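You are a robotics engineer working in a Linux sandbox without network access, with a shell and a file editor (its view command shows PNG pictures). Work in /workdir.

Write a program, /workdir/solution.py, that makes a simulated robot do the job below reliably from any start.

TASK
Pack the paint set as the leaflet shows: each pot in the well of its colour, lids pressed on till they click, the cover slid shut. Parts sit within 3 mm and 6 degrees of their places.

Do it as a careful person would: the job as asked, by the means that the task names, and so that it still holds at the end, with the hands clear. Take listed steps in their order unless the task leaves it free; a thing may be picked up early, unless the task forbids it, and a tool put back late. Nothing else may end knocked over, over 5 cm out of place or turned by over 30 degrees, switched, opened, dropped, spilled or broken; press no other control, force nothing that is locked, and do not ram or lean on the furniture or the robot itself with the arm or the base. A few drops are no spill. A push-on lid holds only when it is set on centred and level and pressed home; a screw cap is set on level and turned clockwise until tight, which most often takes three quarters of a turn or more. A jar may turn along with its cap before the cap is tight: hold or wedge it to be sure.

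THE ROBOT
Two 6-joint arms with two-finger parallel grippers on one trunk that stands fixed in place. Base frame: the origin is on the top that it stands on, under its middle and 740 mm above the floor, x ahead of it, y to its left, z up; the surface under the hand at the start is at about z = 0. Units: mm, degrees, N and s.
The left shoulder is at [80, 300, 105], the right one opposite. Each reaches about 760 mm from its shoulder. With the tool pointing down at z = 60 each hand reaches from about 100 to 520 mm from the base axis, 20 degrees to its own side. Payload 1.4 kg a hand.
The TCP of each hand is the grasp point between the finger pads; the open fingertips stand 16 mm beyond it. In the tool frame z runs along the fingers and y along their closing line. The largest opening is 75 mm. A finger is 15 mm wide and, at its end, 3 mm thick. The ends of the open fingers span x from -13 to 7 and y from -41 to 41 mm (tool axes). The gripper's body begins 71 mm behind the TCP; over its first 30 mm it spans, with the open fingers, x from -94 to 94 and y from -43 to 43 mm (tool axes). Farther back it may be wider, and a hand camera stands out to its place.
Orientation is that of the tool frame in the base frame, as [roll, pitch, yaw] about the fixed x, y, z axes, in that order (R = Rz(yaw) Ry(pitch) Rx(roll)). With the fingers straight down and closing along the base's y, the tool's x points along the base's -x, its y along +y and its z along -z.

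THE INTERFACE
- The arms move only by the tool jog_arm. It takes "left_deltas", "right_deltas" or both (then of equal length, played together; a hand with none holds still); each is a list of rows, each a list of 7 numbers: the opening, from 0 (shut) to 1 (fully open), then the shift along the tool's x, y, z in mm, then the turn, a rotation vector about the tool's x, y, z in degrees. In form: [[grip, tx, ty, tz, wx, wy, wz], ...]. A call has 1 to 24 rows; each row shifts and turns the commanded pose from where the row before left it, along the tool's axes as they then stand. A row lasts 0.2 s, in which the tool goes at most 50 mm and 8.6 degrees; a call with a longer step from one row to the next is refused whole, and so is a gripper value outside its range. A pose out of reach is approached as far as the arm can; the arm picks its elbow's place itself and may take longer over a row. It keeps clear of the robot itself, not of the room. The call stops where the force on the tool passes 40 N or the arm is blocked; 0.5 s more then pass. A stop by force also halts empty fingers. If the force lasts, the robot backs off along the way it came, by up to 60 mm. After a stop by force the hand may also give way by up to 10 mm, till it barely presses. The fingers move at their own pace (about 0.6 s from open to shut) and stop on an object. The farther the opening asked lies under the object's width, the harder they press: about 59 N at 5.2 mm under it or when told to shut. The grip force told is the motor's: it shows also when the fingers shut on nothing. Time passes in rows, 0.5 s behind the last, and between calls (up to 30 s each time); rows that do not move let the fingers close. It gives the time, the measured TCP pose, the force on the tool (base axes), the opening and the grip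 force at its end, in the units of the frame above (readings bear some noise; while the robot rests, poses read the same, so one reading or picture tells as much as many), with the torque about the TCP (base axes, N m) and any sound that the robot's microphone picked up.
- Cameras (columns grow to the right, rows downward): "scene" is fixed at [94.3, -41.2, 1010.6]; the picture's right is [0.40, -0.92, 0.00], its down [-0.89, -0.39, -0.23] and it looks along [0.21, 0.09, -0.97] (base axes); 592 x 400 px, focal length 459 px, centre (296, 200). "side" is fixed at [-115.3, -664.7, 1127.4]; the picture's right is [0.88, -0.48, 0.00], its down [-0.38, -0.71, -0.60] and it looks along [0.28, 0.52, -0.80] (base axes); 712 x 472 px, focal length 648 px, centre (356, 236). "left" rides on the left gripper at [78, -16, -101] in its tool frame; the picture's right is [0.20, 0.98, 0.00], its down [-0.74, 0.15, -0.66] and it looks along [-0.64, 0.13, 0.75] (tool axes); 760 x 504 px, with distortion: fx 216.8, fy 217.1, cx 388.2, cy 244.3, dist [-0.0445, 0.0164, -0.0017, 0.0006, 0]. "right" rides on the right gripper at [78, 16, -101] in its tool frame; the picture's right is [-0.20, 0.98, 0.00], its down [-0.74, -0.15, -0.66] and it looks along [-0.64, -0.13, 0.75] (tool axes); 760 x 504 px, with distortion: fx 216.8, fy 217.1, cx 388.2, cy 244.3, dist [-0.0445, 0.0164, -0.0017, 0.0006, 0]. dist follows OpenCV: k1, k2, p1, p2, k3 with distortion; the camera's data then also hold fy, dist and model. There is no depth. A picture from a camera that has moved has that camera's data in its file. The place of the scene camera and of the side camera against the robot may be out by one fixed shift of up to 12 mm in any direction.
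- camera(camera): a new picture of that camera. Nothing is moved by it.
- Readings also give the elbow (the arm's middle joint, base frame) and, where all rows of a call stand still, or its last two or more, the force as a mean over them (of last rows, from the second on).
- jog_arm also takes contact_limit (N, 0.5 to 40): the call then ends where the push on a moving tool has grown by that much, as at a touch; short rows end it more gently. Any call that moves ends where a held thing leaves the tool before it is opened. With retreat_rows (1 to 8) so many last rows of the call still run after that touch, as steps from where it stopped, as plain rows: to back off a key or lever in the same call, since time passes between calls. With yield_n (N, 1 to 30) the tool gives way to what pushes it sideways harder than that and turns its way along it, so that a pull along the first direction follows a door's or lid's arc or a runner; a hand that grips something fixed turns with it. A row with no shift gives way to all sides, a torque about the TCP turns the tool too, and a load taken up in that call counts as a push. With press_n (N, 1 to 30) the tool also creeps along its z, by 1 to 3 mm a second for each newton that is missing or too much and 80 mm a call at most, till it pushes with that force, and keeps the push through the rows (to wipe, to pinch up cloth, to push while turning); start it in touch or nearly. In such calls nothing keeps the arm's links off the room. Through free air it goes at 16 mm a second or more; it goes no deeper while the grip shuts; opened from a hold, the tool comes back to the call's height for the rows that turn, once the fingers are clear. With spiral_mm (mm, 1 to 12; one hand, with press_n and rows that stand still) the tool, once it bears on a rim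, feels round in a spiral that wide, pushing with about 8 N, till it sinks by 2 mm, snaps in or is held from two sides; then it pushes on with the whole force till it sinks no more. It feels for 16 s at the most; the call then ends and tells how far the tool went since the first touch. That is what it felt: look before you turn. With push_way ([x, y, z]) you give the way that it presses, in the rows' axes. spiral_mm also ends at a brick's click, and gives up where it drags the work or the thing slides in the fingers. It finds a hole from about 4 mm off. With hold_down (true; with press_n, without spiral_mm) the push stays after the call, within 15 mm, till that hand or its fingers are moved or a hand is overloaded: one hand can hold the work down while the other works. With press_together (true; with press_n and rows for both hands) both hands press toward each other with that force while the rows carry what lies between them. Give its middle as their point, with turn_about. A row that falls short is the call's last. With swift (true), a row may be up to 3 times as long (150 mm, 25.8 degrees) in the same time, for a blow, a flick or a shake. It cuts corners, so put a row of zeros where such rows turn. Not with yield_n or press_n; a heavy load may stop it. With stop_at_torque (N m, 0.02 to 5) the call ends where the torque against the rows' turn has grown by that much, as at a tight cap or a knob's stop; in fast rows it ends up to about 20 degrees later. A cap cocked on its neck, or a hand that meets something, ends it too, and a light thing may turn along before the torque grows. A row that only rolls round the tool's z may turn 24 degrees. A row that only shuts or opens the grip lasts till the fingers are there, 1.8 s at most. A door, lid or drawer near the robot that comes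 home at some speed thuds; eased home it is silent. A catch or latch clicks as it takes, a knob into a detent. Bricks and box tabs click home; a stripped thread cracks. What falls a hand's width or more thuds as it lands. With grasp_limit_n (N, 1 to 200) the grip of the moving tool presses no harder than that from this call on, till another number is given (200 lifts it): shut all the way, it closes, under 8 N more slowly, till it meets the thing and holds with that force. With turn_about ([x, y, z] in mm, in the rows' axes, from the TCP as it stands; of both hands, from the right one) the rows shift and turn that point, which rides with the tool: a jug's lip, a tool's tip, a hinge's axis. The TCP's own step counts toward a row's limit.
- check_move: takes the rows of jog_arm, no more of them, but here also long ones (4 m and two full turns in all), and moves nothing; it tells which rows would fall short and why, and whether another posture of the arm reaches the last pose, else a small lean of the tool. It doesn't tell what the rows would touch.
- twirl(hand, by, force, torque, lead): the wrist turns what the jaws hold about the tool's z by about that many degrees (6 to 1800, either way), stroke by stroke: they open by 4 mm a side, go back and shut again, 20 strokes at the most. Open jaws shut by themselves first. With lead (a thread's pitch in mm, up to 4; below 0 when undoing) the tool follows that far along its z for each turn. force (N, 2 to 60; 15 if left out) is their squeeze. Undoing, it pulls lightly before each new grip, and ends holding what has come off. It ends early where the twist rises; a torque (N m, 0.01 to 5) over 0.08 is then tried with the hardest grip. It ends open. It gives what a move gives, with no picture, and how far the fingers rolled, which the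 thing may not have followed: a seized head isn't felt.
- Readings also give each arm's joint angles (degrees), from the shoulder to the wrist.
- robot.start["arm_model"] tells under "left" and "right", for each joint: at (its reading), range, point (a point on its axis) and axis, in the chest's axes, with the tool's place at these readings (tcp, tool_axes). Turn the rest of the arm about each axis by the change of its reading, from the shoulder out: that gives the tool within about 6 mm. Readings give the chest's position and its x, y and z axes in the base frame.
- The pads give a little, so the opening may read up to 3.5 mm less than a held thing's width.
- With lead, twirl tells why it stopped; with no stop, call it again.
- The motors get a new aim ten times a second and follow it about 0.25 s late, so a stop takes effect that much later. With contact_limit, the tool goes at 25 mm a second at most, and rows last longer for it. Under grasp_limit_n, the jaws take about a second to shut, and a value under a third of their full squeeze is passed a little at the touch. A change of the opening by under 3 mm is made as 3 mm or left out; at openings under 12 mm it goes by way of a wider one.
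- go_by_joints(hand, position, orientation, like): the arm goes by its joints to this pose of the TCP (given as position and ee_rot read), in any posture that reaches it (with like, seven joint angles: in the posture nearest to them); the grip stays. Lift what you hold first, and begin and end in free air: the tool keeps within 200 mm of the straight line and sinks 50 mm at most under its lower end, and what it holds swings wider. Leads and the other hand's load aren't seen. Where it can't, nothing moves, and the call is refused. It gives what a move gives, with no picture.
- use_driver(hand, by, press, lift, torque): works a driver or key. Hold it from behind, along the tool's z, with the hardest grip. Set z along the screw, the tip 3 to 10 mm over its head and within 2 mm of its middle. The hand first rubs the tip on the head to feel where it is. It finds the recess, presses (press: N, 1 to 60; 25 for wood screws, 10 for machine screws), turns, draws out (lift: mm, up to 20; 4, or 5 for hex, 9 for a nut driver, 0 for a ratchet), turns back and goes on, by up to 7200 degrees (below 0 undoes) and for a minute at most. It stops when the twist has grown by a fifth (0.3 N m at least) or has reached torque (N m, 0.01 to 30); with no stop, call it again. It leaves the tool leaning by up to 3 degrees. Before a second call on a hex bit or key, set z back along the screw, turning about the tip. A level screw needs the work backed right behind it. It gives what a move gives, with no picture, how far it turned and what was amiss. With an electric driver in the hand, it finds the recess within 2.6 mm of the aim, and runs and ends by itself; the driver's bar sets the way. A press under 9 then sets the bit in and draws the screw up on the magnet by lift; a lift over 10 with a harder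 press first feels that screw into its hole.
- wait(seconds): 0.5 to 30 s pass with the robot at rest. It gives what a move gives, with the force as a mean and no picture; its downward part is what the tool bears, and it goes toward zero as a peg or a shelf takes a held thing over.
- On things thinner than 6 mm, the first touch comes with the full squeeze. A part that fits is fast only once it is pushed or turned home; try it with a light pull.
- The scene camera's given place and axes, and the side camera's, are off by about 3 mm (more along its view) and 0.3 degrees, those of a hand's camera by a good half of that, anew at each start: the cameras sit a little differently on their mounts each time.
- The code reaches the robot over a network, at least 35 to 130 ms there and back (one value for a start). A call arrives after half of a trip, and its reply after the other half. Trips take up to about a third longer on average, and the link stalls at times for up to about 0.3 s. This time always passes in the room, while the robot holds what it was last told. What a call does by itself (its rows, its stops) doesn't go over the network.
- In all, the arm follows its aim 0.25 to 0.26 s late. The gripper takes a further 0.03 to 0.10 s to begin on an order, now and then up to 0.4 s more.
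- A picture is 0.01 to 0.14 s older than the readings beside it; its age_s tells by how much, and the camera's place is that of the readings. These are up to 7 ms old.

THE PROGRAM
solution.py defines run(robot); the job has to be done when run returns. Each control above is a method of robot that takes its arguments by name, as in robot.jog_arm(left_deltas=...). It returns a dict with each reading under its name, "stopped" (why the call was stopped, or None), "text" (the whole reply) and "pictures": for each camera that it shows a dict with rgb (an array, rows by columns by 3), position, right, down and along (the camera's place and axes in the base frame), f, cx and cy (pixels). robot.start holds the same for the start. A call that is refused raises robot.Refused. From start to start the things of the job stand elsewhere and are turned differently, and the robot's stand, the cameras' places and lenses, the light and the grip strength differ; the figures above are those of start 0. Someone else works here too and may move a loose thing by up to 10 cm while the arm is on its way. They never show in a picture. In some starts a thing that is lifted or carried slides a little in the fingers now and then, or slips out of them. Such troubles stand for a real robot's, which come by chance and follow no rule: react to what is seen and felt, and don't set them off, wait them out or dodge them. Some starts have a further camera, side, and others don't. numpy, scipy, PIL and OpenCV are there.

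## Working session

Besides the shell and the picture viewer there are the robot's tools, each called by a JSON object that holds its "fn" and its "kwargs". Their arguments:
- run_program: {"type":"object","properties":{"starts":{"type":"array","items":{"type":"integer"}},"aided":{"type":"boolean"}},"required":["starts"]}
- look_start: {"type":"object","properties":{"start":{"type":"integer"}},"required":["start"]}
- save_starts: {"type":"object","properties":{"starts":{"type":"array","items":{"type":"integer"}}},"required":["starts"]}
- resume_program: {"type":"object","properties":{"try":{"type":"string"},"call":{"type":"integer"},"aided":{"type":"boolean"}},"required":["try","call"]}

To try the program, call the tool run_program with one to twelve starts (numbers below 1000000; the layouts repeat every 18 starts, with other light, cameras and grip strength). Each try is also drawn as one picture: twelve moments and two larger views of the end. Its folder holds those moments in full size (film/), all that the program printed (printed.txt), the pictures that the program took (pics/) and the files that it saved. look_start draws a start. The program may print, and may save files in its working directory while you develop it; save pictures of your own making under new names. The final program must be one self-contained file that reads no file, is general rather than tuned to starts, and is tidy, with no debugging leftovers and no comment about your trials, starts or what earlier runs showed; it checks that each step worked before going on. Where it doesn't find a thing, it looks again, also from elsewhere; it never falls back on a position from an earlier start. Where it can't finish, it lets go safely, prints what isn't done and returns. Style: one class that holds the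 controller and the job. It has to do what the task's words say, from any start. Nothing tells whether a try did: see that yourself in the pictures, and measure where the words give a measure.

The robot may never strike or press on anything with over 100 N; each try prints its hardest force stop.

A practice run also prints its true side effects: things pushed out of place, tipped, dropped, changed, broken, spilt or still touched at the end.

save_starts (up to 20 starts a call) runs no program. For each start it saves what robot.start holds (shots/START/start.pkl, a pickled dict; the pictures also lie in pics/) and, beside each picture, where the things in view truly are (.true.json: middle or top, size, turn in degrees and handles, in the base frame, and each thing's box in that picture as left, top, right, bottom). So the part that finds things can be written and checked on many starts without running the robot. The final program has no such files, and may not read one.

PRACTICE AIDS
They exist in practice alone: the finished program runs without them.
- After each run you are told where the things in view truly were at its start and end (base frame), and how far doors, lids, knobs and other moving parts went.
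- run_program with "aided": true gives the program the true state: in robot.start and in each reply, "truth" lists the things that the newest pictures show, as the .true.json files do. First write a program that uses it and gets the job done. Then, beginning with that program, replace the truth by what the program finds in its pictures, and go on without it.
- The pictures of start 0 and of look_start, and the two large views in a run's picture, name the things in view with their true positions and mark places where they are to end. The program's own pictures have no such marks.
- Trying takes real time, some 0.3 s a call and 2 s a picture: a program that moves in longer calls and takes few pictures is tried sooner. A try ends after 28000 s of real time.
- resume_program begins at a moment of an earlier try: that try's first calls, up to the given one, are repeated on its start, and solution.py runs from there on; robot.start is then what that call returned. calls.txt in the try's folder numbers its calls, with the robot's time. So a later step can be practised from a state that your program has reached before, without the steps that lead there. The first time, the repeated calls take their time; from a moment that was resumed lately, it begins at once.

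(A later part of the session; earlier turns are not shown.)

```bash
cd /workdir; sed -n 331,700p src/p4_robot.py
```

```text
        """Measures a thing, and searches round its place if it has been moved."""
        if self.spot(view, thing, error):
            return True
        before, blockers = thing.pose, view.hiding + self.taken_room(thing)
        near = lambda points: np.linalg.norm(points[:, :2] - before[:2, 3], axis=1) < 140
        for score, thing.pose in find(view, self.shape(thing), blockers, near):
            if score > 0.6 and self.spot(view, thing, 8, 0.73):
                return True
        thing.pose = before
        return False

    def measure(self, view, thing, error):
        """Measures a thing that has to be in the picture, and tells how many mm its ends lie from where they were."""
        before = thing.pose
        if not self.seek(view, thing, error):
            self.lost = True
            self.empty_places.append(before)
            raise RuntimeError(f"the {thing.name} is not where it was")
        ends = [thing.shape.low, thing.shape.high]
        after = min(stances(thing, thing.pose), key=lambda pose: abs(wrap(yaw_of(pose) - yaw_of(before))))
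        return np.linalg.norm((apply(after, ends) - apply(before, ends))[:, :2], axis=1).max()

    def calibrate_camera(self, arm):
        """Finds where the hand's camera truly sits from how it sees the fingers."""
        pose, spread = np.eye(4), spread_of(1.6, 1.6, 2.0, 0.05, 0.05, 0.05)
        for width in (50.0, FULL_WIDTH):
            self.set_fingers(arm, width)
            picture = self.robot.camera(camera=arm.name)["pictures"][arm.name]
            view = view_of(picture, inv(read_pose(self.reply, arm.name)) @ camera_pose(picture))
            fit = fit_edges(view, finger_shape(self.opening(arm)), pose, spread)
            pose, spread = fit.pose, fit.spread
        arm.lens = inv(pose) @ view.pose

    def calibrate_joints(self, arm):
        """Finds the joints' offsets from an arm's sightings: things stand level on the table and seldom move.

        However far off its joints are, the arm has been set up to read the tool's place nearly right at its start.
        """
        sightings = [s for s in self.sightings if s.arm is arm]
        angles, seen = np.array([s.angles for s in sightings]), np.array([s.seen for s in sightings])
        start = joint_angles(arm.links, read_pose(self.robot.start, arm.name))

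        def placed(errors):
            arm.offsets = USUAL_OFFSETS + errors[:6] * OFFSET_SPREAD
            usual, found = tool_pose(arm.links, start + [USUAL_OFFSETS, arm.offsets])[:, :3, 3]
            arm.shift = usual - found + (0, 0, 3 * errors[6])
            return at(*arm.shift) @ tool_pose(arm.links, angles + arm.offsets) @ seen

        def misfit(errors):
            poses = placed(errors)
            steps = six_of(inv(poses[:-1]) @ poses[1:])[:, [0, 1, 5]] / (1.5, 1.5, 0.35)
            level = np.column_stack([poses[:, 2, 3], np.degrees(poses[:, :2, 2]) / 0.3])
            return np.concatenate([steps.ravel(), level.ravel(), errors])

        errors = np.zeros(7)
        for loss in ("soft_l1", "cauchy"):
            errors = least_squares(misfit, errors, loss=loss, f_scale=1.5).x
        self.case.pose = levelled(placed(errors)[-1])

    def calibrate(self, arm):
        """Looks at the case from several postures to learn how the arm's readings are off."""
        self.calibrate_camera(arm)
        for short, heading, lean, height in ((230, 0, 30, 150), (110, 45, 15, 130), (20, 85, 10, 115), (0, 0, 30, 130),
                                             (20, -85, 10, 115), (110, -45, 15, 130), (70, 0, 0, 115)):
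            distance = np.linalg.norm(self.case.pose[:2, 3] - arm.links.base)
            goals = at(*arm.links.base, 0, bearing(arm.links, self.case.pose)) @ hold_at(
                np.clip(distance - short, 150, 350 + 3 * lean) + np.array([0, 30, -30, 60, -60]), 0, height, heading, lean)
            easy = self.ease(arm, goals[:, None], FULL_WIDTH + 30, self.obstacles()) > 0.2
            if easy.any():
                self.travel(arm, goals[easy][0])
                self.case.pose = levelled(self.case.pose)
                self.seek(self.look(arm), self.case, 14)
        if sum(s.arm is arm for s in self.sightings) < 3:
            self.lost = True
            raise RuntimeError(f"the {arm.name} hand's camera does not find the case")
        self.calibrate_joints(arm)
        arm.calibrated = True

    def align_overview(self):
        """Shifts the fixed camera and all that it has found so that it sees the case where the hand does."""
        self.park(self.working)
        by_hand = self.case.pose
        if self.locate([self.look_from_above()], self.case, SURE["case"]) and gap(self.case.pose, by_hand) < 35:
            self.scene_shift = at(*(by_hand - self.case.pose)[:2, 3])
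            self.bench = moved(self.scene_shift, self.bench)
            for thing in self.standing():
                thing.pose = None if thing.holder else self.scene_shift @ thing.pose
        else:
            self.case.pose = by_hand

    # ------------------------------------------------------------ planning

    def ease(self, arm, tools, widths, solids):
        """How easily an arm goes through rows of tool poses among solids: 1 is at ease, 0.1 tight and 0 impossible."""
        grade = lambda margin, *marks: np.interp(margin, marks, (0, 0.1, 1))
        angles = self.angles_for(arm, tools)
        ease = grade(room(arm.links, angles).min(-1), 2, 5, 20)
        fit = ease > 0
        if fit.any():
            centres, radii = hand_balls(arm.links, np.broadcast_to(widths, fit.shape)[fit, None])
            free = (clearance(apply(tools[fit], centres), solids, 55) - radii - 0.08 * radii * (radii > 15)).min((1, 2))
            ease[fit] = np.min([ease[fit], grade(free, -4, 0.5, 4.5), grade(body_gap(arm.links, angles[fit]).min(1), 0, 5, 18)], 0)
        return ease

    def merits(self, arm, thing, tools, loads, widths, solids):
        """Ease of handling a thing, for each way and hold; at the poses in loads the thing itself needs room."""
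        merits = self.ease(arm, tools, widths, solids)
        fit = merits > 0
        if fit.any():
            free = clearance(apply(loads[fit], thing.shape.edges[::6, :3]), solids, 15).min((1, 2))
            merits[fit] = np.minimum(merits[fit], np.clip((free - 2) / 5, 0, 1))
        return merits

    def table_merits(self, thing, pose):
        """Merits of taking a thing from a pose or leaving it there, for each arm, stance and hold."""
        grips = stances(thing, pose)[:, None] @ thing.holds @ thing.asides
        tools, solids = np.stack([hover(grips, CRUISE), hover(grips, 44), grips], 2), self.obstacles(thing, thing.holder)
        merits = np.array([self.merits(arm, thing, tools, tools[:, :, :2] @ inv(thing.holds)[:, None], thing.openings, solids)
                           * (1 - np.abs(wrap(yaw_of(grips @ DOWN) - bearing(arm.links, pose))) / 900) for arm in self.arms])
        eyes = np.array([hover(grips, 12) @ arm.lens for arm in self.arms])[merits > 0, :3, 3]
        merits[merits > 0] *= 0.4 ** sum(hidden(pose[:3, 3] + (0, 0, z), eyes, solids) for z in (7, -6))
        return merits

    def case_merits(self, part, pose, solids, holds):
        """Merits of bringing a part home in the case at a pose, for each arm, way and hold."""
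        tools = levelled(pose) @ part.ways[:, None] @ holds[:, None]
        loads = tools[:, :, :1] @ inv(holds)[:, None]
        return np.array([self.merits(arm, part, tools, loads, part.widths[0] + 7, solids) for arm in self.arms])

    def best_plan(self, thing, takes, puts):
        """Chooses the arm and the hold from their merits at both ends, and shuns those that have failed."""
        values = np.minimum(takes.max(1), puts.max(1)) * thing.liking
        for arm, row in zip(self.arms, values):
            row *= 1 if arm is self.working else 0.9
            for failed in self.failures:
                if failed.arm is arm and failed.thing is thing:
                    row *= np.interp(np.abs(np.arange(len(row)) - failed.hold), (0, 2), (0.6, 1))
        side, hold = np.unravel_index(values.argmax(), values.shape)
        return Record(thing=thing, value=values.max(), arm=self.arms[side], hold=hold, goal=None,
                      stance=takes[side, :, hold].argmax(), way=puts[side, :, hold].argmax())

    def free_places(self, thing, centre, movable=()):
        """Poses on the table with room for a thing: first those near centre, with few of the movable things in the way."""
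        step = 25 if thing is self.case else 35
        poses = at(*grid(range(60, 500, step), range(-750, 450, step), [0], range(0, thing.shape.period or 1, 15)).T)
        crowded = lambda blocks: clearance(apply(poses, footprint(thing.shape)), blocks, 25).min(1) < 18
        poses = poses[~crowded(self.taken_room(thing, *movable))]
        cost = gap(poses, centre) + np.abs(wrap(yaw_of(poses) - yaw_of(centre))) * (thing is self.case)
        return poses[np.argsort(cost + sum(150 * crowded([block_of(t.shape, t.pose)]) for t in movable))]

    def plan_shift(self, thing, places, use):
        """A plan to set a thing down at one of some places; use rates a place, and may stop at a given lower bound."""
        takes = self.table_merits(thing, levelled(thing.pose))
        best, most = self.best_plan(thing, takes, 0 * takes), self.best_plan(thing, takes, takes).value
        for pose in places:
            if best.value >= 0.85 * min(0.75, most):
                break
            plan = self.best_plan(thing, takes, self.table_merits(thing, pose))
            if plan.value > best.value:
                plan.value, plan.goal = min(plan.value, use(pose, best.value)), stances(thing, pose)[plan.way]
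                best = max(best, plan, key=lambda entry: entry.value)
        return best

    def plan_part(self, part):
        """A plan to bring a part home, or else to a place from where that can be done."""
        puts = self.case_merits(part, self.case.pose, self.obstacles(part), part.holds)
        direct = lambda pose: self.best_plan(part, self.table_merits(part, pose), puts)
        plan = direct(levelled(self.place_of(part), part.seat[2, 3] if part.holder else 0))
        if plan.value < TIGHT and part.kind != "divider" and puts.max() > 1.5 * plan.value:
            relay = self.plan_shift(part, self.free_places(part, (part.pose + self.case.pose) / 2)[:1000], lambda pose, _: direct(pose).value)
            return relay if relay.value > 1.5 * plan.value else plan
        return plan

    def plan_case(self, parts):
        """If some of the parts cannot be brought home: a plan to move the case, or a thing that is in its way."""
        loose = [part for part in self.standing() if not part.holder and part.kind not in ("case", "rack")]
        fixed, order = self.obstacles(self.case, *loose), list(parts)
        takes = {part.name: self.table_merits(part, self.place_of(part)) for part in parts if part.holder}

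        def use(pose, bound):
            least, solids = 1.0, fixed + moved(pose, self.case.shape.solids)
            for part in order:
                puts = self.case_merits(part, pose, solids, part.holds)
                least = min(least, self.best_plan(part, takes.get(part.name, puts), puts).value)
                if least <= bound:
                    order.sort(key=lambda other: other is not part)
                    break
            return least

        now = use(levelled(self.case.pose), 0.0)
        if now >= TIGHT:
            return None
        movable = [part for part in loose if part.kind in ("pot", "lid", "brush")]
        plan = self.plan_shift(self.case, self.free_places(self.case, self.case.pose, movable)[:1000], use)
        if plan.value <= 1.5 * now:
            return None
        apart = lambda t, pose: clearance(apply(plan.goal, footprint(self.case.shape)), [block_of(t.shape, pose)]).min()
        for thing in movable:
            if apart(thing, thing.pose) < 17:
                return self.plan_shift(thing, self.free_places(thing, thing.pose), lambda pose, _: apart(thing, pose) > 35)
        return plan

    # ------------------------------------------------------------ handling

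    def pick(self, plan):
        """Takes a thing up; gives False if it turns out to stand elsewhere than the plan supposed."""
        arm, thing = plan.arm, plan.thing
        hold, measured = thing.holds[plan.hold] @ thing.asides[plan.hold], thing.holder or thing
        if thing.holder:
            thing.seat = stances(thing, thing.seat)[plan.stance]
        else:
            thing.pose = stances(thing, levelled(thing.pose))[plan.stance]
        arm.width, heading = thing.openings[plan.hold], yaw_of(self.place_of(thing))
        self.travel(arm, hover(self.place_of(thing) @ hold, CRUISE))
        if self.measure(self.look(arm), measured, 10) > 16:
            return False
        if not thing.holder:
            thing.pose = min(stances(thing, thing.pose), key=lambda pose: abs(wrap(yaw_of(pose) - heading)))
        self.glide(arm, hover(self.place_of(thing) @ hold, 12))
        before = self.place_of(thing)
        if not self.seek(self.look(arm), measured, 2.5):
            raise RuntimeError(f"the {thing.name} cannot be seen between the fingers")
        if gap(self.place_of(thing), before) > 7:
            self.glide(arm, hover(self.tool(arm), CRUISE - 12))
            return False
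        self.glide(arm, self.place_of(thing) @ hold, pace=6, touching=True)
        offset = inv(self.tool(arm)) @ self.place_of(thing) @ hold
        self.set_fingers(arm, 0, grasp_limit_n=thing.squeeze)
        arm.load, arm.hold, thing.holder, thing.pose = thing, plan.hold, None, self.place_of(thing)
        arm.in_hand = arm.taken = arm.slid = motion(six_of(offset) * (1, 0, 1, 0, 1, 0)) @ inv(thing.holds[plan.hold])
        self.check_hold(arm)
        self.glide(arm, hover(self.tool(arm), 12), hover(self.tool(arm), CRUISE), pace=18)
        self.check_hold(arm)
        self.watch_load(self.look(arm))
        return True

    def holds(self, arm):
        return bool(arm.load) and -4 < self.opening(arm) - arm.load.widths[arm.hold] < 3 and self.opening(arm) > 1.5

    def check_hold(self, arm):
        if not self.holds(arm):
            raise RuntimeError(f"the {arm.load.name} is not in the fingers")

    def watch_load(self, view, blockers=()):
        """Measures how the load sits in the fingers: as it was taken, unless it clearly has slid or slides anew."""
        arm, fits = view.arm, []
        for seat, shift, swing, doubt in ((arm.taken, 0.6, 0.25, 0), (arm.slid, 0.6, 0.25, 8), (arm.slid, 3, 4, 21), (arm.slid, 6, 12, 30)):
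            spread = spread_at(seat, spread_of(shift, 0.4, shift, 0.3, swing, 0.25))
            fit = fit_edges(view, self.shape(arm.load), view.tool @ seat, spread, blockers)
            fits.append((fit.score - doubt, inv(view.tool) @ fit.pose, shift > 1))
        _, arm.in_hand, anew = max(fits, key=lambda entry: entry[0])
        if anew:
            arm.slid = arm.in_hand

    def watch(self, arm, error=3):
        """Measures the case and the load in one picture, and tells how far the case lay from where it was believed."""
        self.check_hold(arm)
        view = self.look(arm)
        shift = self.measure(view, self.case, error)
        self.watch_load(view, moved(self.case.pose, self.shape(self.case).solids))
        return shift

    def aim(self, arm, place):
        """The tool pose that has the load at a pose in the case."""
        return self.case.pose @ place @ inv(arm.in_hand)

    def miss(self, arm, place):
        """How the load stands against a pose in the case, in mm and degrees."""
        return six_of(inv(self.aim(arm, place) @ arm.in_hand) @ self.tool(arm) @ arm.in_hand)

    def bring(self, arm, *places, pace=15.0):
        """Moves the load through poses in the case, in free air, and looks."""
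        self.glide(arm, *self.aim(arm, np.array(places)), pace=pace)
        return self.watch(arm)

    def push(self, arm, *places, pace=4.0):
        """Aims the load at poses in the case; the soft arm turns what it cannot go into a light push."""
        self.glide(arm, *self.aim(arm, np.array(places)), pace=pace, touching=True)

    def wiggle(self, arm, place, along, across, twist):
        phase, size = np.arange(1, 25) * np.pi / 3, np.interp(np.arange(24), (0, 8, 14, 23), (0.3, 1, 1, 0))
        ways = at(along * size * np.cos(phase), across * size * np.sin(phase), 0, twist * size * np.sin(1.25 * phase + 1))
        self.follow(arm, self.aim(arm, place @ ways), touching=True)

    def is_home(self, arm, home):
        self.watch(arm)
        miss = np.abs(self.miss(arm, home))
        return miss[2] < 2.5 and miss[:2].max() < 3.5 and miss[3:5].max() < 4

    def loosen(self, arm):
        """Takes the push off the arm and opens the fingers a little."""
        self.drive(arm, [self.angles(arm)])
        self.set_fingers(arm, max(12, self.opening(arm) + 8))

    def release(self, arm, seat=None):
        """Leaves the load on the table, or at a seat in the case, and draws back."""
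        self.loosen(arm)
        thing, arm.load = arm.load, None
        thing.pose = self.tool(arm) @ arm.in_hand
        if seat is not None:
            thing.holder, thing.seat = self.case, seat
        self.glide(arm, (hover if seat is None else raised)(self.tool(arm), max(CRUISE - thing.pose[2, 3], 35)))

    def set_down(self, arm, goal):
        """Stands the load on the table."""
        thing, tool = arm.load, goal @ inv(arm.in_hand)
        self.travel(arm, hover(tool, CRUISE))
        self.check_hold(arm)
        self.glide(arm, hover(tool, 12), touching=True)
        self.glide(arm, raised(tool, -7), pace=4, touching=True)
        self.release(arm)
        thing.pose = levelled(thing.pose)

    # ------------------------------------------------------------ the steps

    def approach(self, arm):
        """Carries the load over its home, and gives the way in."""
        way, shift = 0, np.inf
        for _ in range(5):
            merits = self.case_merits(arm.load, self.case.pose, self.obstacles(), inv(arm.in_hand)[None])[arm.side, :, 0]
            if shift < 12 and merits[way] > 0.6 * merits.max():
                return arm.load.ways[way]
            if merits.max() <= 0:
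                break
            way = merits.argmax()
            self.travel(arm, self.aim(arm, arm.load.ways[way, 0]))
            shift = self.watch(arm, 8)
        raise RuntimeError(f"the {arm.load.name} cannot be brought over its place")

    def fit_divider(self, arm, way):
        """Feels for the slots with a light push, and presses the divider down once both its ends are in."""
        _, askew, straight, home = way
        self.bring(arm, raised(askew, 20), askew, straight, pace=10)
        for _ in range(4):
            self.push(arm, raised(home, 23), raised(home, 14))
            for size in (3, 5, 8, 0):
                self.watch(arm)
                higher_end = apply(motion(self.miss(arm, home)), [arm.load.shape.low, arm.load.shape.high * (1, 1, 0)])[:, 2].max()
                if higher_end < 17:
                    self.push(arm, raised(home, -4), pace=5)
                    if self.miss(arm, home)[2] > 1:
                        self.wiggle(arm, raised(home, -4), 3, 3, 0)
                    if self.is_home(arm, home):
                        return True
                    break
                if size:
                    self.wiggle(arm, raised(home, 13.5), 0, size, 0.3 * size)
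            self.push(arm, raised(home, self.miss(arm, home)[2] + 3), straight, pace=6)
            self.watch(arm, 8)
        return False

    def lay_in(self, arm, way):
        """Lowers a pot or the brush into its place; a pot that seems to stay up feels the floor beside its well."""
        _, near, home = way
        is_pot = arm.load.kind == "pot"
        for attempt in range(5):
            if is_pot and attempt % 2:
                floor = at(0, -6, FLOOR - WELL_FLOOR) @ way[-1]
                self.bring(arm, raised(floor, 30), raised(floor, 8))
                self.push(arm, raised(floor, -3))
                self.watch(arm)
                home = way[-1] @ at(*np.clip(self.miss(arm, floor)[2], -2, 5) * np.array([-0.7, 0, 1]))
            self.bring(arm, raised(home, 36), near @ inv(way[-1]) @ home)
            if self.miss(arm, home)[2] > 21:
                continue
            self.push(arm, raised(home, -3))
            for size in (3, 4.5):
                if is_pot and self.miss(arm, home)[2] > 2.5:
                    self.wiggle(arm, raised(home, 1), size, size, 0)
                    self.push(arm, raised(home, -3))
```

```bash
cd /workdir; sed -n 700,880p src/p4_robot.py; cat w/dev3.py; cat w/mk.sh; cat w/sm.py; cat w/show.py
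```

```text
                    self.push(arm, raised(home, -3))
            if self.is_home(arm, home):
                return True
        return False

    def press_lid(self, arm, way):
        """Hooks the tilted lid's low edge behind the pot's neck, lays it level and presses till it clicks."""
        _, tilted, home = way
        tilt = six_of(inv(home) @ tilted)[4]
        place = lambda x, z, share: home @ at(x * np.sign(tilt), 0, z) @ turn(1, share * tilt)
        self.clicked = False
        for lift in (1.5, 3, 0):
            self.bring(arm, place(4, 19, 1))
            if abs(self.miss(arm, home)[1]) > 1.6:
                self.bring(arm, place(4, 17, 1))
            self.push(arm, place(4, 3, 1))
            z = self.miss(arm, home)[2]
            self.push(arm, place(4, z + lift, 1), place(-5, z + lift - 1, 1), place(-3, z - 4, 0.6), place(0, z - 8, 0))
            if self.miss(arm, home)[2] < np.clip(z - 1, 3.5, 6.5):
                for depth in (12, 20, 28, 36, 45):
                    if not self.clicked:
                        self.push(arm, raised(home, -depth), pace=10)
            if self.clicked:
                return True
            self.push(arm, raised(home, 22), pace=8)
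        return False

    def in_grooves(self, arm):
        """Whether the hand has the cover with its nose under the lips of the case."""
        out, aside, up = self.miss(arm, arm.load.ways[0, -1])[:3]
        return arm.load.kind == "cover" and -20 < out < 142 and abs(aside) < 15 and up < 6

    def watch_cover(self, arm):
        """Measures the case and the cover, and tells whether the cover leaves enough of the case in sight for that."""
        view = self.look(arm)
        seen = self.seek(view, self.case, 8)
        self.watch_load(view, moved(self.case.pose, self.shape(self.case).solids))
        return seen

    def slide_cover(self, arm, way):
        """Hooks the rolled cover's nose between the rails, lays it level and leads it under the lips."""
        home = way[-1]
        place = lambda x, y, z, dip, roll=0: home @ at(x, y, z) @ turn(1, -dip) @ turn(0, -roll)
        for side in (1, -1, 1, -1, 1):
            self.bring(arm, place(SLIDE, -4 * side, 14, -1, 5 * side))
            self.push(arm, place(SLIDE, -4 * side, 4, -1, 5 * side), place(SLIDE, 5 * side, 4, -1, 5 * side),
                      place(SLIDE, 4 * side, -1, 0), place(SLIDE, 2 * side, -1, 1))
            self.watch(arm)
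            if self.miss(arm, home)[2] < 3.5:
                self.push(arm, place(SLIDE - 3, side, -1.5, 1), place(148, 0, -1.5, 1), place(120, 0, -1, 0.3), pace=6)
                self.watch_cover(arm)
                if self.in_grooves(arm):
                    return self.shut_cover(arm, home)
                self.push(arm, place(SLIDE + 5, 0, 0, 0), pace=8)
        return False

    def shut_cover(self, arm, home):
        """Pushes the cover home with the fingers loosely round its knob, so that it cannot bind."""
        self.loosen(arm)
        arm.in_hand = arm.taken = arm.slid = arm.in_hand @ at((self.opening(arm) - arm.load.widths[arm.hold]) / 2, 0, -3)
        self.push(arm, home @ at(self.miss(arm, home)[0]))
        for out in (50, -6, -9, -12, -15):
            self.push(arm, home @ at(out), pace=7)
            if self.watch_cover(arm) and out < 0 and self.miss(arm, home)[0] < 1.5:
                return True
        return False

    def insert(self, arm):
        part, way = arm.load, self.approach(arm)
        step = {"divider": self.fit_divider, "lid": self.press_lid, "cover": self.slide_cover}.get(part.kind, self.lay_in)
        if not step(arm, way):
            raise RuntimeError(f"the {part.name} does not go into its place")
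        self.release(arm, way[-1])

    def carry_out(self, plan):
        """Picks a thing up and brings it to the plan's goal on the table, or else home."""
        if plan.value <= 0:
            self.lost = True
            raise RuntimeError(f"no arm can bring the {plan.thing.name} to its place")
        ready = plan.arm.calibrated
        self.engage(plan.arm)
        self.failures.append(plan)
        if ready and self.pick(plan):
            if plan.goal is None:
                self.insert(plan.arm)
            else:
                self.set_down(plan.arm, plan.goal)
        self.failures.pop()

    def recover(self):
        """Gets the working arm clear after a step has failed, and leaves what it holds on the table."""
        arm = self.working
        if arm is None:
            return
        if arm.load and arm.load.kind == "cover" and self.in_grooves(arm):
            self.release(arm, inv(self.case.pose) @ self.tool(arm) @ arm.in_hand)
        if arm.load and not self.holds(arm):
            arm.load, self.lost = None, True
        tool = self.tool(arm)
        rise = np.clip(100 - tool[2, 3], 5, 70)
        goals = np.array([raised(tool, rise), hover(tool, rise), at(*0.06 * (arm.links.base - tool[:2, 3]), rise) @ tool])
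        angles = self.angles_for(arm, goals)
        margins = np.minimum(np.nan_to_num(body_gap(arm.links, angles)), 3 * room(arm.links, angles))
        self.glide(arm, goals[np.minimum(margins, 8).argmax()], pace=8, touching=True)
        self.settle(arm)
        if arm.load:
            thing = arm.load
            for pose in self.free_places(thing, self.tool(arm)):
                merits = self.table_merits(thing, pose)[arm.side, :, arm.hold]
                if merits.max() > 0.5:
                    return self.set_down(arm, stances(thing, pose)[merits.argmax()])

    def next_plan(self, part):
        """What to do next to get a part home."""
        if self.lost:
            self.survey()
            self.lost = False
        for thing in (self.case, part):
            if self.place_of(thing) is None:
                self.lost = True
                raise RuntimeError(f"the {thing.name} is nowhere to be seen")
        plan, rest = self.plan_part(part), [other for other in self.parts if other.holder is not self.case]
        if plan.value < TIGHT:
            return self.plan_case(rest) or self.plan_case([other for other in rest if other.kind == part.kind]) or plan
        return self.plan_case(rest) or plan if part is self.parts[0] else plan

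    def is_packed(self, part):
        return part.holder is self.case and gap(part.seat, part.ways[0, -1]) < 3

    def pack(self, part):
        """Brings one part home, trying again after each mishap."""
        self.failures, mishaps, troubled = [], 0, False
        for _ in range(20):
            try:
                if troubled:
                    self.recover()
                    troubled = False
                if part.holder is self.case or mishaps > 4:
                    break
                self.carry_out(self.next_plan(part))
            except RuntimeError as error:
                mishaps, troubled = mishaps + 1, True
                print(f"{part.name}: {error}")
                if mishaps > 7:
                    break
        return self.is_packed(part)

    def prepare(self):
        """Finds the things, and learns how the cameras and the arm nearest to the case are off."""
        for arm in self.arms:
            self.settle(arm)
        self.survey()
        self.lost = False
        if self.case.pose is None or self.rack.pose is None:
            raise RuntimeError("the case or the rack is nowhere to be seen")
        self.engage(min(self.arms, key=lambda arm: np.linalg.norm(self.case.pose[:2, 3] - arm.links.base)))
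        self.align_overview()

    def work(self):
        try:
            self.prepare()
            for part in self.parts:
                if not self.pack(part):
                    break
            if self.working and self.tool(self.working)[2, 3] > 75:
                self.park(self.working)
        except (RuntimeError, self.robot.Refused) as error:
            print(error)
        left = [part.name for part in self.parts if not self.is_packed(part)]
        print("Not done: " + ", ".join(left) if left else "The paint set is packed.")


def run(robot):
    Packer(robot).work()
import pickle,traceback,time,zlib,base64
np.set_printoptions(suppress=True,precision=1,linewidth=200)
LOG=[];MOVES=[];STATES={};VIEWS=[];CUR=Record(n=0,quiet=False)
_fit_edges=fit_edges
def fit_edges(view,shape,pose,spread,blockers=(),start=None):
    f=_fit_edges(view,shape,pose,spread,blockers,start)
    LOG.append(dict(n=CUR.n,pose=view.pose,tool=getattr(view,'tool',None),w=getattr(view,'w',None),shape=shape,prior=pose,spread=spread,blockers=blockers,start=start,fit=f))
    return f
_print=print; OUT=open('dev.txt','w')
def say(*a): _print(CUR.n,*a,file=OUT,flush=True)
def print(*a): _print(CUR.n,*a); say('>>',*a)
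class Tap:
    def __init__(s,r): s.r=r; s.start=r.start; s.Refused=r.Refused
    def __getattr__(s,k):
        def f(**kw):
            CUR.n+=1; r=getattr(s.r,k)(**kw)
            odd=[l for l in r['text'].split('\n') if l and not l.startswith(('clock','left_','right_','chest','heard')) and 'joints allow' not in l and k!='camera']
            if r.get('stopped') or odd or r.get('heard'):
                say('  !!',k,r.get('stopped'),r.get('heard'),odd)
            if 'truth' in r and k=='camera': CUR.truth=r['truth']
            return r
        return f
def P3(p): return None if p is None else np.array([*p[:3,3],yaw_of(p)]).round().astype(int)
class Dev(Packer):
    def jog(s,arm,steps,**o):
        Packer.jog(s,arm,steps,**o); MOVES.append(dict(n=CUR.n,h=arm.name,cmd=arm.command,o=o,r={k:v for k,v in s.reply.items() if k not in('pictures','truth')}))
    def mark(s,tag):
        d={k:v for k,v in s.__dict__.items() if k!='robot'}; d['reply']={k:v for k,v in s.reply.items() if k not in('pictures','truth')}
        STATES[CUR.n]=zlib.compress(pickle.dumps(d)); say('# mark',tag)
    def look(s,arm):
        v=Packer.look(s,arm); v.w=s.opening(arm); VIEWS.append(dict(n=CUR.n,pose=v.pose,hiding=v.hiding,tool=v.tool,w=v.w)); return v
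    def look_from_above(s):
        v=Packer.look_from_above(s); VIEWS.append(dict(n=CUR.n,pose=v.pose,hiding=v.hiding)); return v
    def locate(s,views,thing,least):
        r=Packer.locate(s,views,thing,least); say('  locate',thing.name,len(views),least,P3(thing.pose)); return r
    def calibrate(s,arm):
        Packer.calibrate(s,arm); say('calibrated',arm.name,arm.offsets,arm.shift,arm.lens[:3,3],sum(x.arm is arm for x in s.sightings))
    def align_overview(s):
        Packer.align_overview(s); say('shift',s.scene_shift[:2,3])
    def spot(s,view,thing,error,*a):
        b=thing.pose; n=len(LOG); f=Packer.spot(s,view,thing,error,*a); g=max((l['fit'] for l in LOG[n:]),key=lambda f:f.score)
        if not f or thing is not s.case or np.abs(six_of(inv(b)@g.pose)).max()>3: say('  spot',thing.name,'OK' if f else 'FAIL',g.count,round(g.share,2),six_of(inv(b)@g.pose),'z',g.pose[2,3].round(1))
        return f
    def watch_load(s,view,blockers=()):
        b=view.arm.taken; Packer.watch_load(s,view,blockers); F=[l['fit'] for l in LOG[-4:]]; k=int(np.argmax([f.score-d for f,d in zip(F,(0,8,21,30))])); f=F[k]
        s.lastload=(f.count,round(float(f.share),2),six_of(inv(b)@view.arm.in_hand),'SLID'*(k>0)+'k%d %s'%(k,np.array([g.score-F[0].score for g in F[1:]]).round()),'w',s.opening(view.arm))
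        if not len(blockers): say('  load',*s.lastload)
    def where(s,arm):
        w=arm.load.ways[:,-1]; m=[s.miss(arm,h) for h in w]; return min(m,key=lambda x:abs(x[5]))
    def watch(s,arm,*a):
        n=len(LOG); p=Packer.watch(s,arm,*a); g=LOG[-5]['fit']; say('  watch',s.where(arm),'case',g.count,round(g.share,2),round(p,1),'| load',*s.lastload,'trim',arm.trim); return p
    def watch_cover(s,arm):
        r=Packer.watch_cover(s,arm); say('  watch cover',s.where(arm),r,'| load',*s.lastload); return r
    def push(s,arm,*a,**k):
        Packer.push(s,arm,*a,**k); say('  push',s.where(arm),'F',s.reply[arm.name+'_force'])
    def wiggle(s,arm,*a):
        Packer.wiggle(s,arm,*a); say('  wiggle',a[1:],s.where(arm),'F',s.reply[arm.name+'_force'])
    def carry_out(s,p):
        say('==',p.thing.name,p.arm.name,'lean',LEANS[p.hold%len(LEANS)],'hold',p.hold//len(LEANS),'val %.2f'%p.value,'from',P3(s.place_of(p.thing)),'goal',P3(p.goal),'case',P3(s.case.pose))
        Packer.carry_out(s,p)
    def pack(s,part):
        if part.holder is s.case: return True
        s.mark(part.name); return Packer.pack(s,part)
    def prepare(s):
        if not s.resumed: Packer.prepare(s)
def run(robot):
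    t0=time.time()
    if 'STATE' in globals():
        s=Dev.__new__(Dev); s.__dict__.update(pickle.loads(zlib.decompress(base64.b64decode(STATE[1])))); s.robot=Tap(robot); CUR.n=STATE[0]; s.resumed=True
        for a,b in zip(s.parts,paint_set()): a.__dict__.update({k:v for k,v in b.__dict__.items() if k not in('pose','holder','seat')})
    else: s=Dev(Tap(robot)); s.resumed=False
    try: main(s)
    except Exception: print(traceback.format_exc())
    finally:
        pickle.dump(dict(log=LOG,moves=MOVES,states=STATES,views=VIEWS,sightings=s.sightings,arms=[(a.offsets,a.lens) for a in s.arms]),open('log.pkl','wb')); print('real %.0f'%(time.time()-t0))
def main(s): s.work()
#!/bin/sh
# mk.sh exp.py [run call]
cd /workdir; cat src/p[0-9]*.py w/dev3.py w/$1 > solution.py
if [ -n "$2" ]; then python - "$2" "$3" >> solution.py <<'P'
import sys,glob,pickle,base64
r=glob.glob('/workdir/runs/'+sys.argv[1]+'*')[0]; n=int(sys.argv[2])
print('STATE=(%d,%r)'%(n,base64.b64encode(pickle.load(open(r+'/log.pkl','rb'))['states'][n])))
P
fi
python -c "import ast;ast.parse(open('/workdir/solution.py').read())"
import sys,glob,re
# sm.py RUN kind : compact trace of the steps of one kind
run,kind=sys.argv[1:3]
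for f in sorted(glob.glob(f'/workdir/runs/{run}*/dev.txt')):
    out=[];on=False
    for l in open(f):
        if ' == ' in l:
            name=l.split(' == ')[1]; on=bool(re.match(kind,name))
            if on:
                m=re.search(r'(left|right) lean (\S+)',name); out.append('\n  %s %s %s%s:'%(l.split()[0],re.sub('lid of the | pot| divider','',name[:m.start()]).strip(),m[1][0].upper(),m[2]))
        elif on:
            m=re.search(r'(push|wiggle|watch)[^\[]*\[([^\]]*)\]',l)
            if m:
                v=[float(x) for x in m[2].split()]
                if m[1]=='watch' and v[2]>30: continue
                out.append({'push':'P','wiggle':'W','watch':'o'}[m[1]]+'(%.0f,%.0f,%.0f)'%tuple(x+0.001 for x in v[:3]))
            elif 'snap' in l: out.append('SNAP')
            elif '>>' in l: out.append('FAIL')
    print(f.split('/')[-2],''.join(out).replace('-0,','0,').replace('-0)','0)'))
from lib import *
# usage: show.py run n1,n2,.. [scale] [box]
def picof(run,n):
    ns=[int(l.split()[0]) for l in open(run+'/calls.txt') if l.strip().endswith('camera')]
    fs=sorted([f for f in glob.glob(run+'/pics/*.png') if '/000_' not in f],key=lambda f:int(f.split('/')[-1].split('_')[0]))
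    return pic(fs[ns.index(n)-len(ns)][:-4])
def getview(run,e):
    p=picof(run,e['n'])
    hand=moved(e['tool'],finger_shape(e['w']).solids+[box((-62,12),(-62,62),(-95,-55))]) if e['tool'] is not None else ()
    return view_of(p,e['pose'],hand),p
def rundir(r): return glob.glob(f'/workdir/runs/{r}*')[0] if '_' not in r else f'/workdir/runs/{r}'
if __name__=='__main__':
    run=rundir(sys.argv[1]); L=pickle.load(open(run+'/log.pkl','rb'))['log']; ims=[]
    s=float(sys.argv[3]) if len(sys.argv)>3 else 1.5; box_=eval(sys.argv[4]) if len(sys.argv)>4 else (170,0,590,340)
    for n in map(int,sys.argv[2].split(',')):
        es=[e for e in L if e['n']==n]
        if not es:
            p=picof(run,n); im=overlay(view_of(p,camera_pose(p)),[],s,box_,rgb=p['rgb'],gamma=.8)
        else:
            v,p=getview(run,es[0]); im=overlay(v,[(e['shape'],e['fit'].pose,e['blockers']) for e in es],s,box_,rgb=p['rgb'],gamma=.8)
        cv2.putText(im,str(n),(4,16),0,.6,(0,255,0),2); ims.append(im)
    montage(ims,'m.png',max(1,min(len(ims),int(1900/ims[0].shape[1]))),1,False)
```

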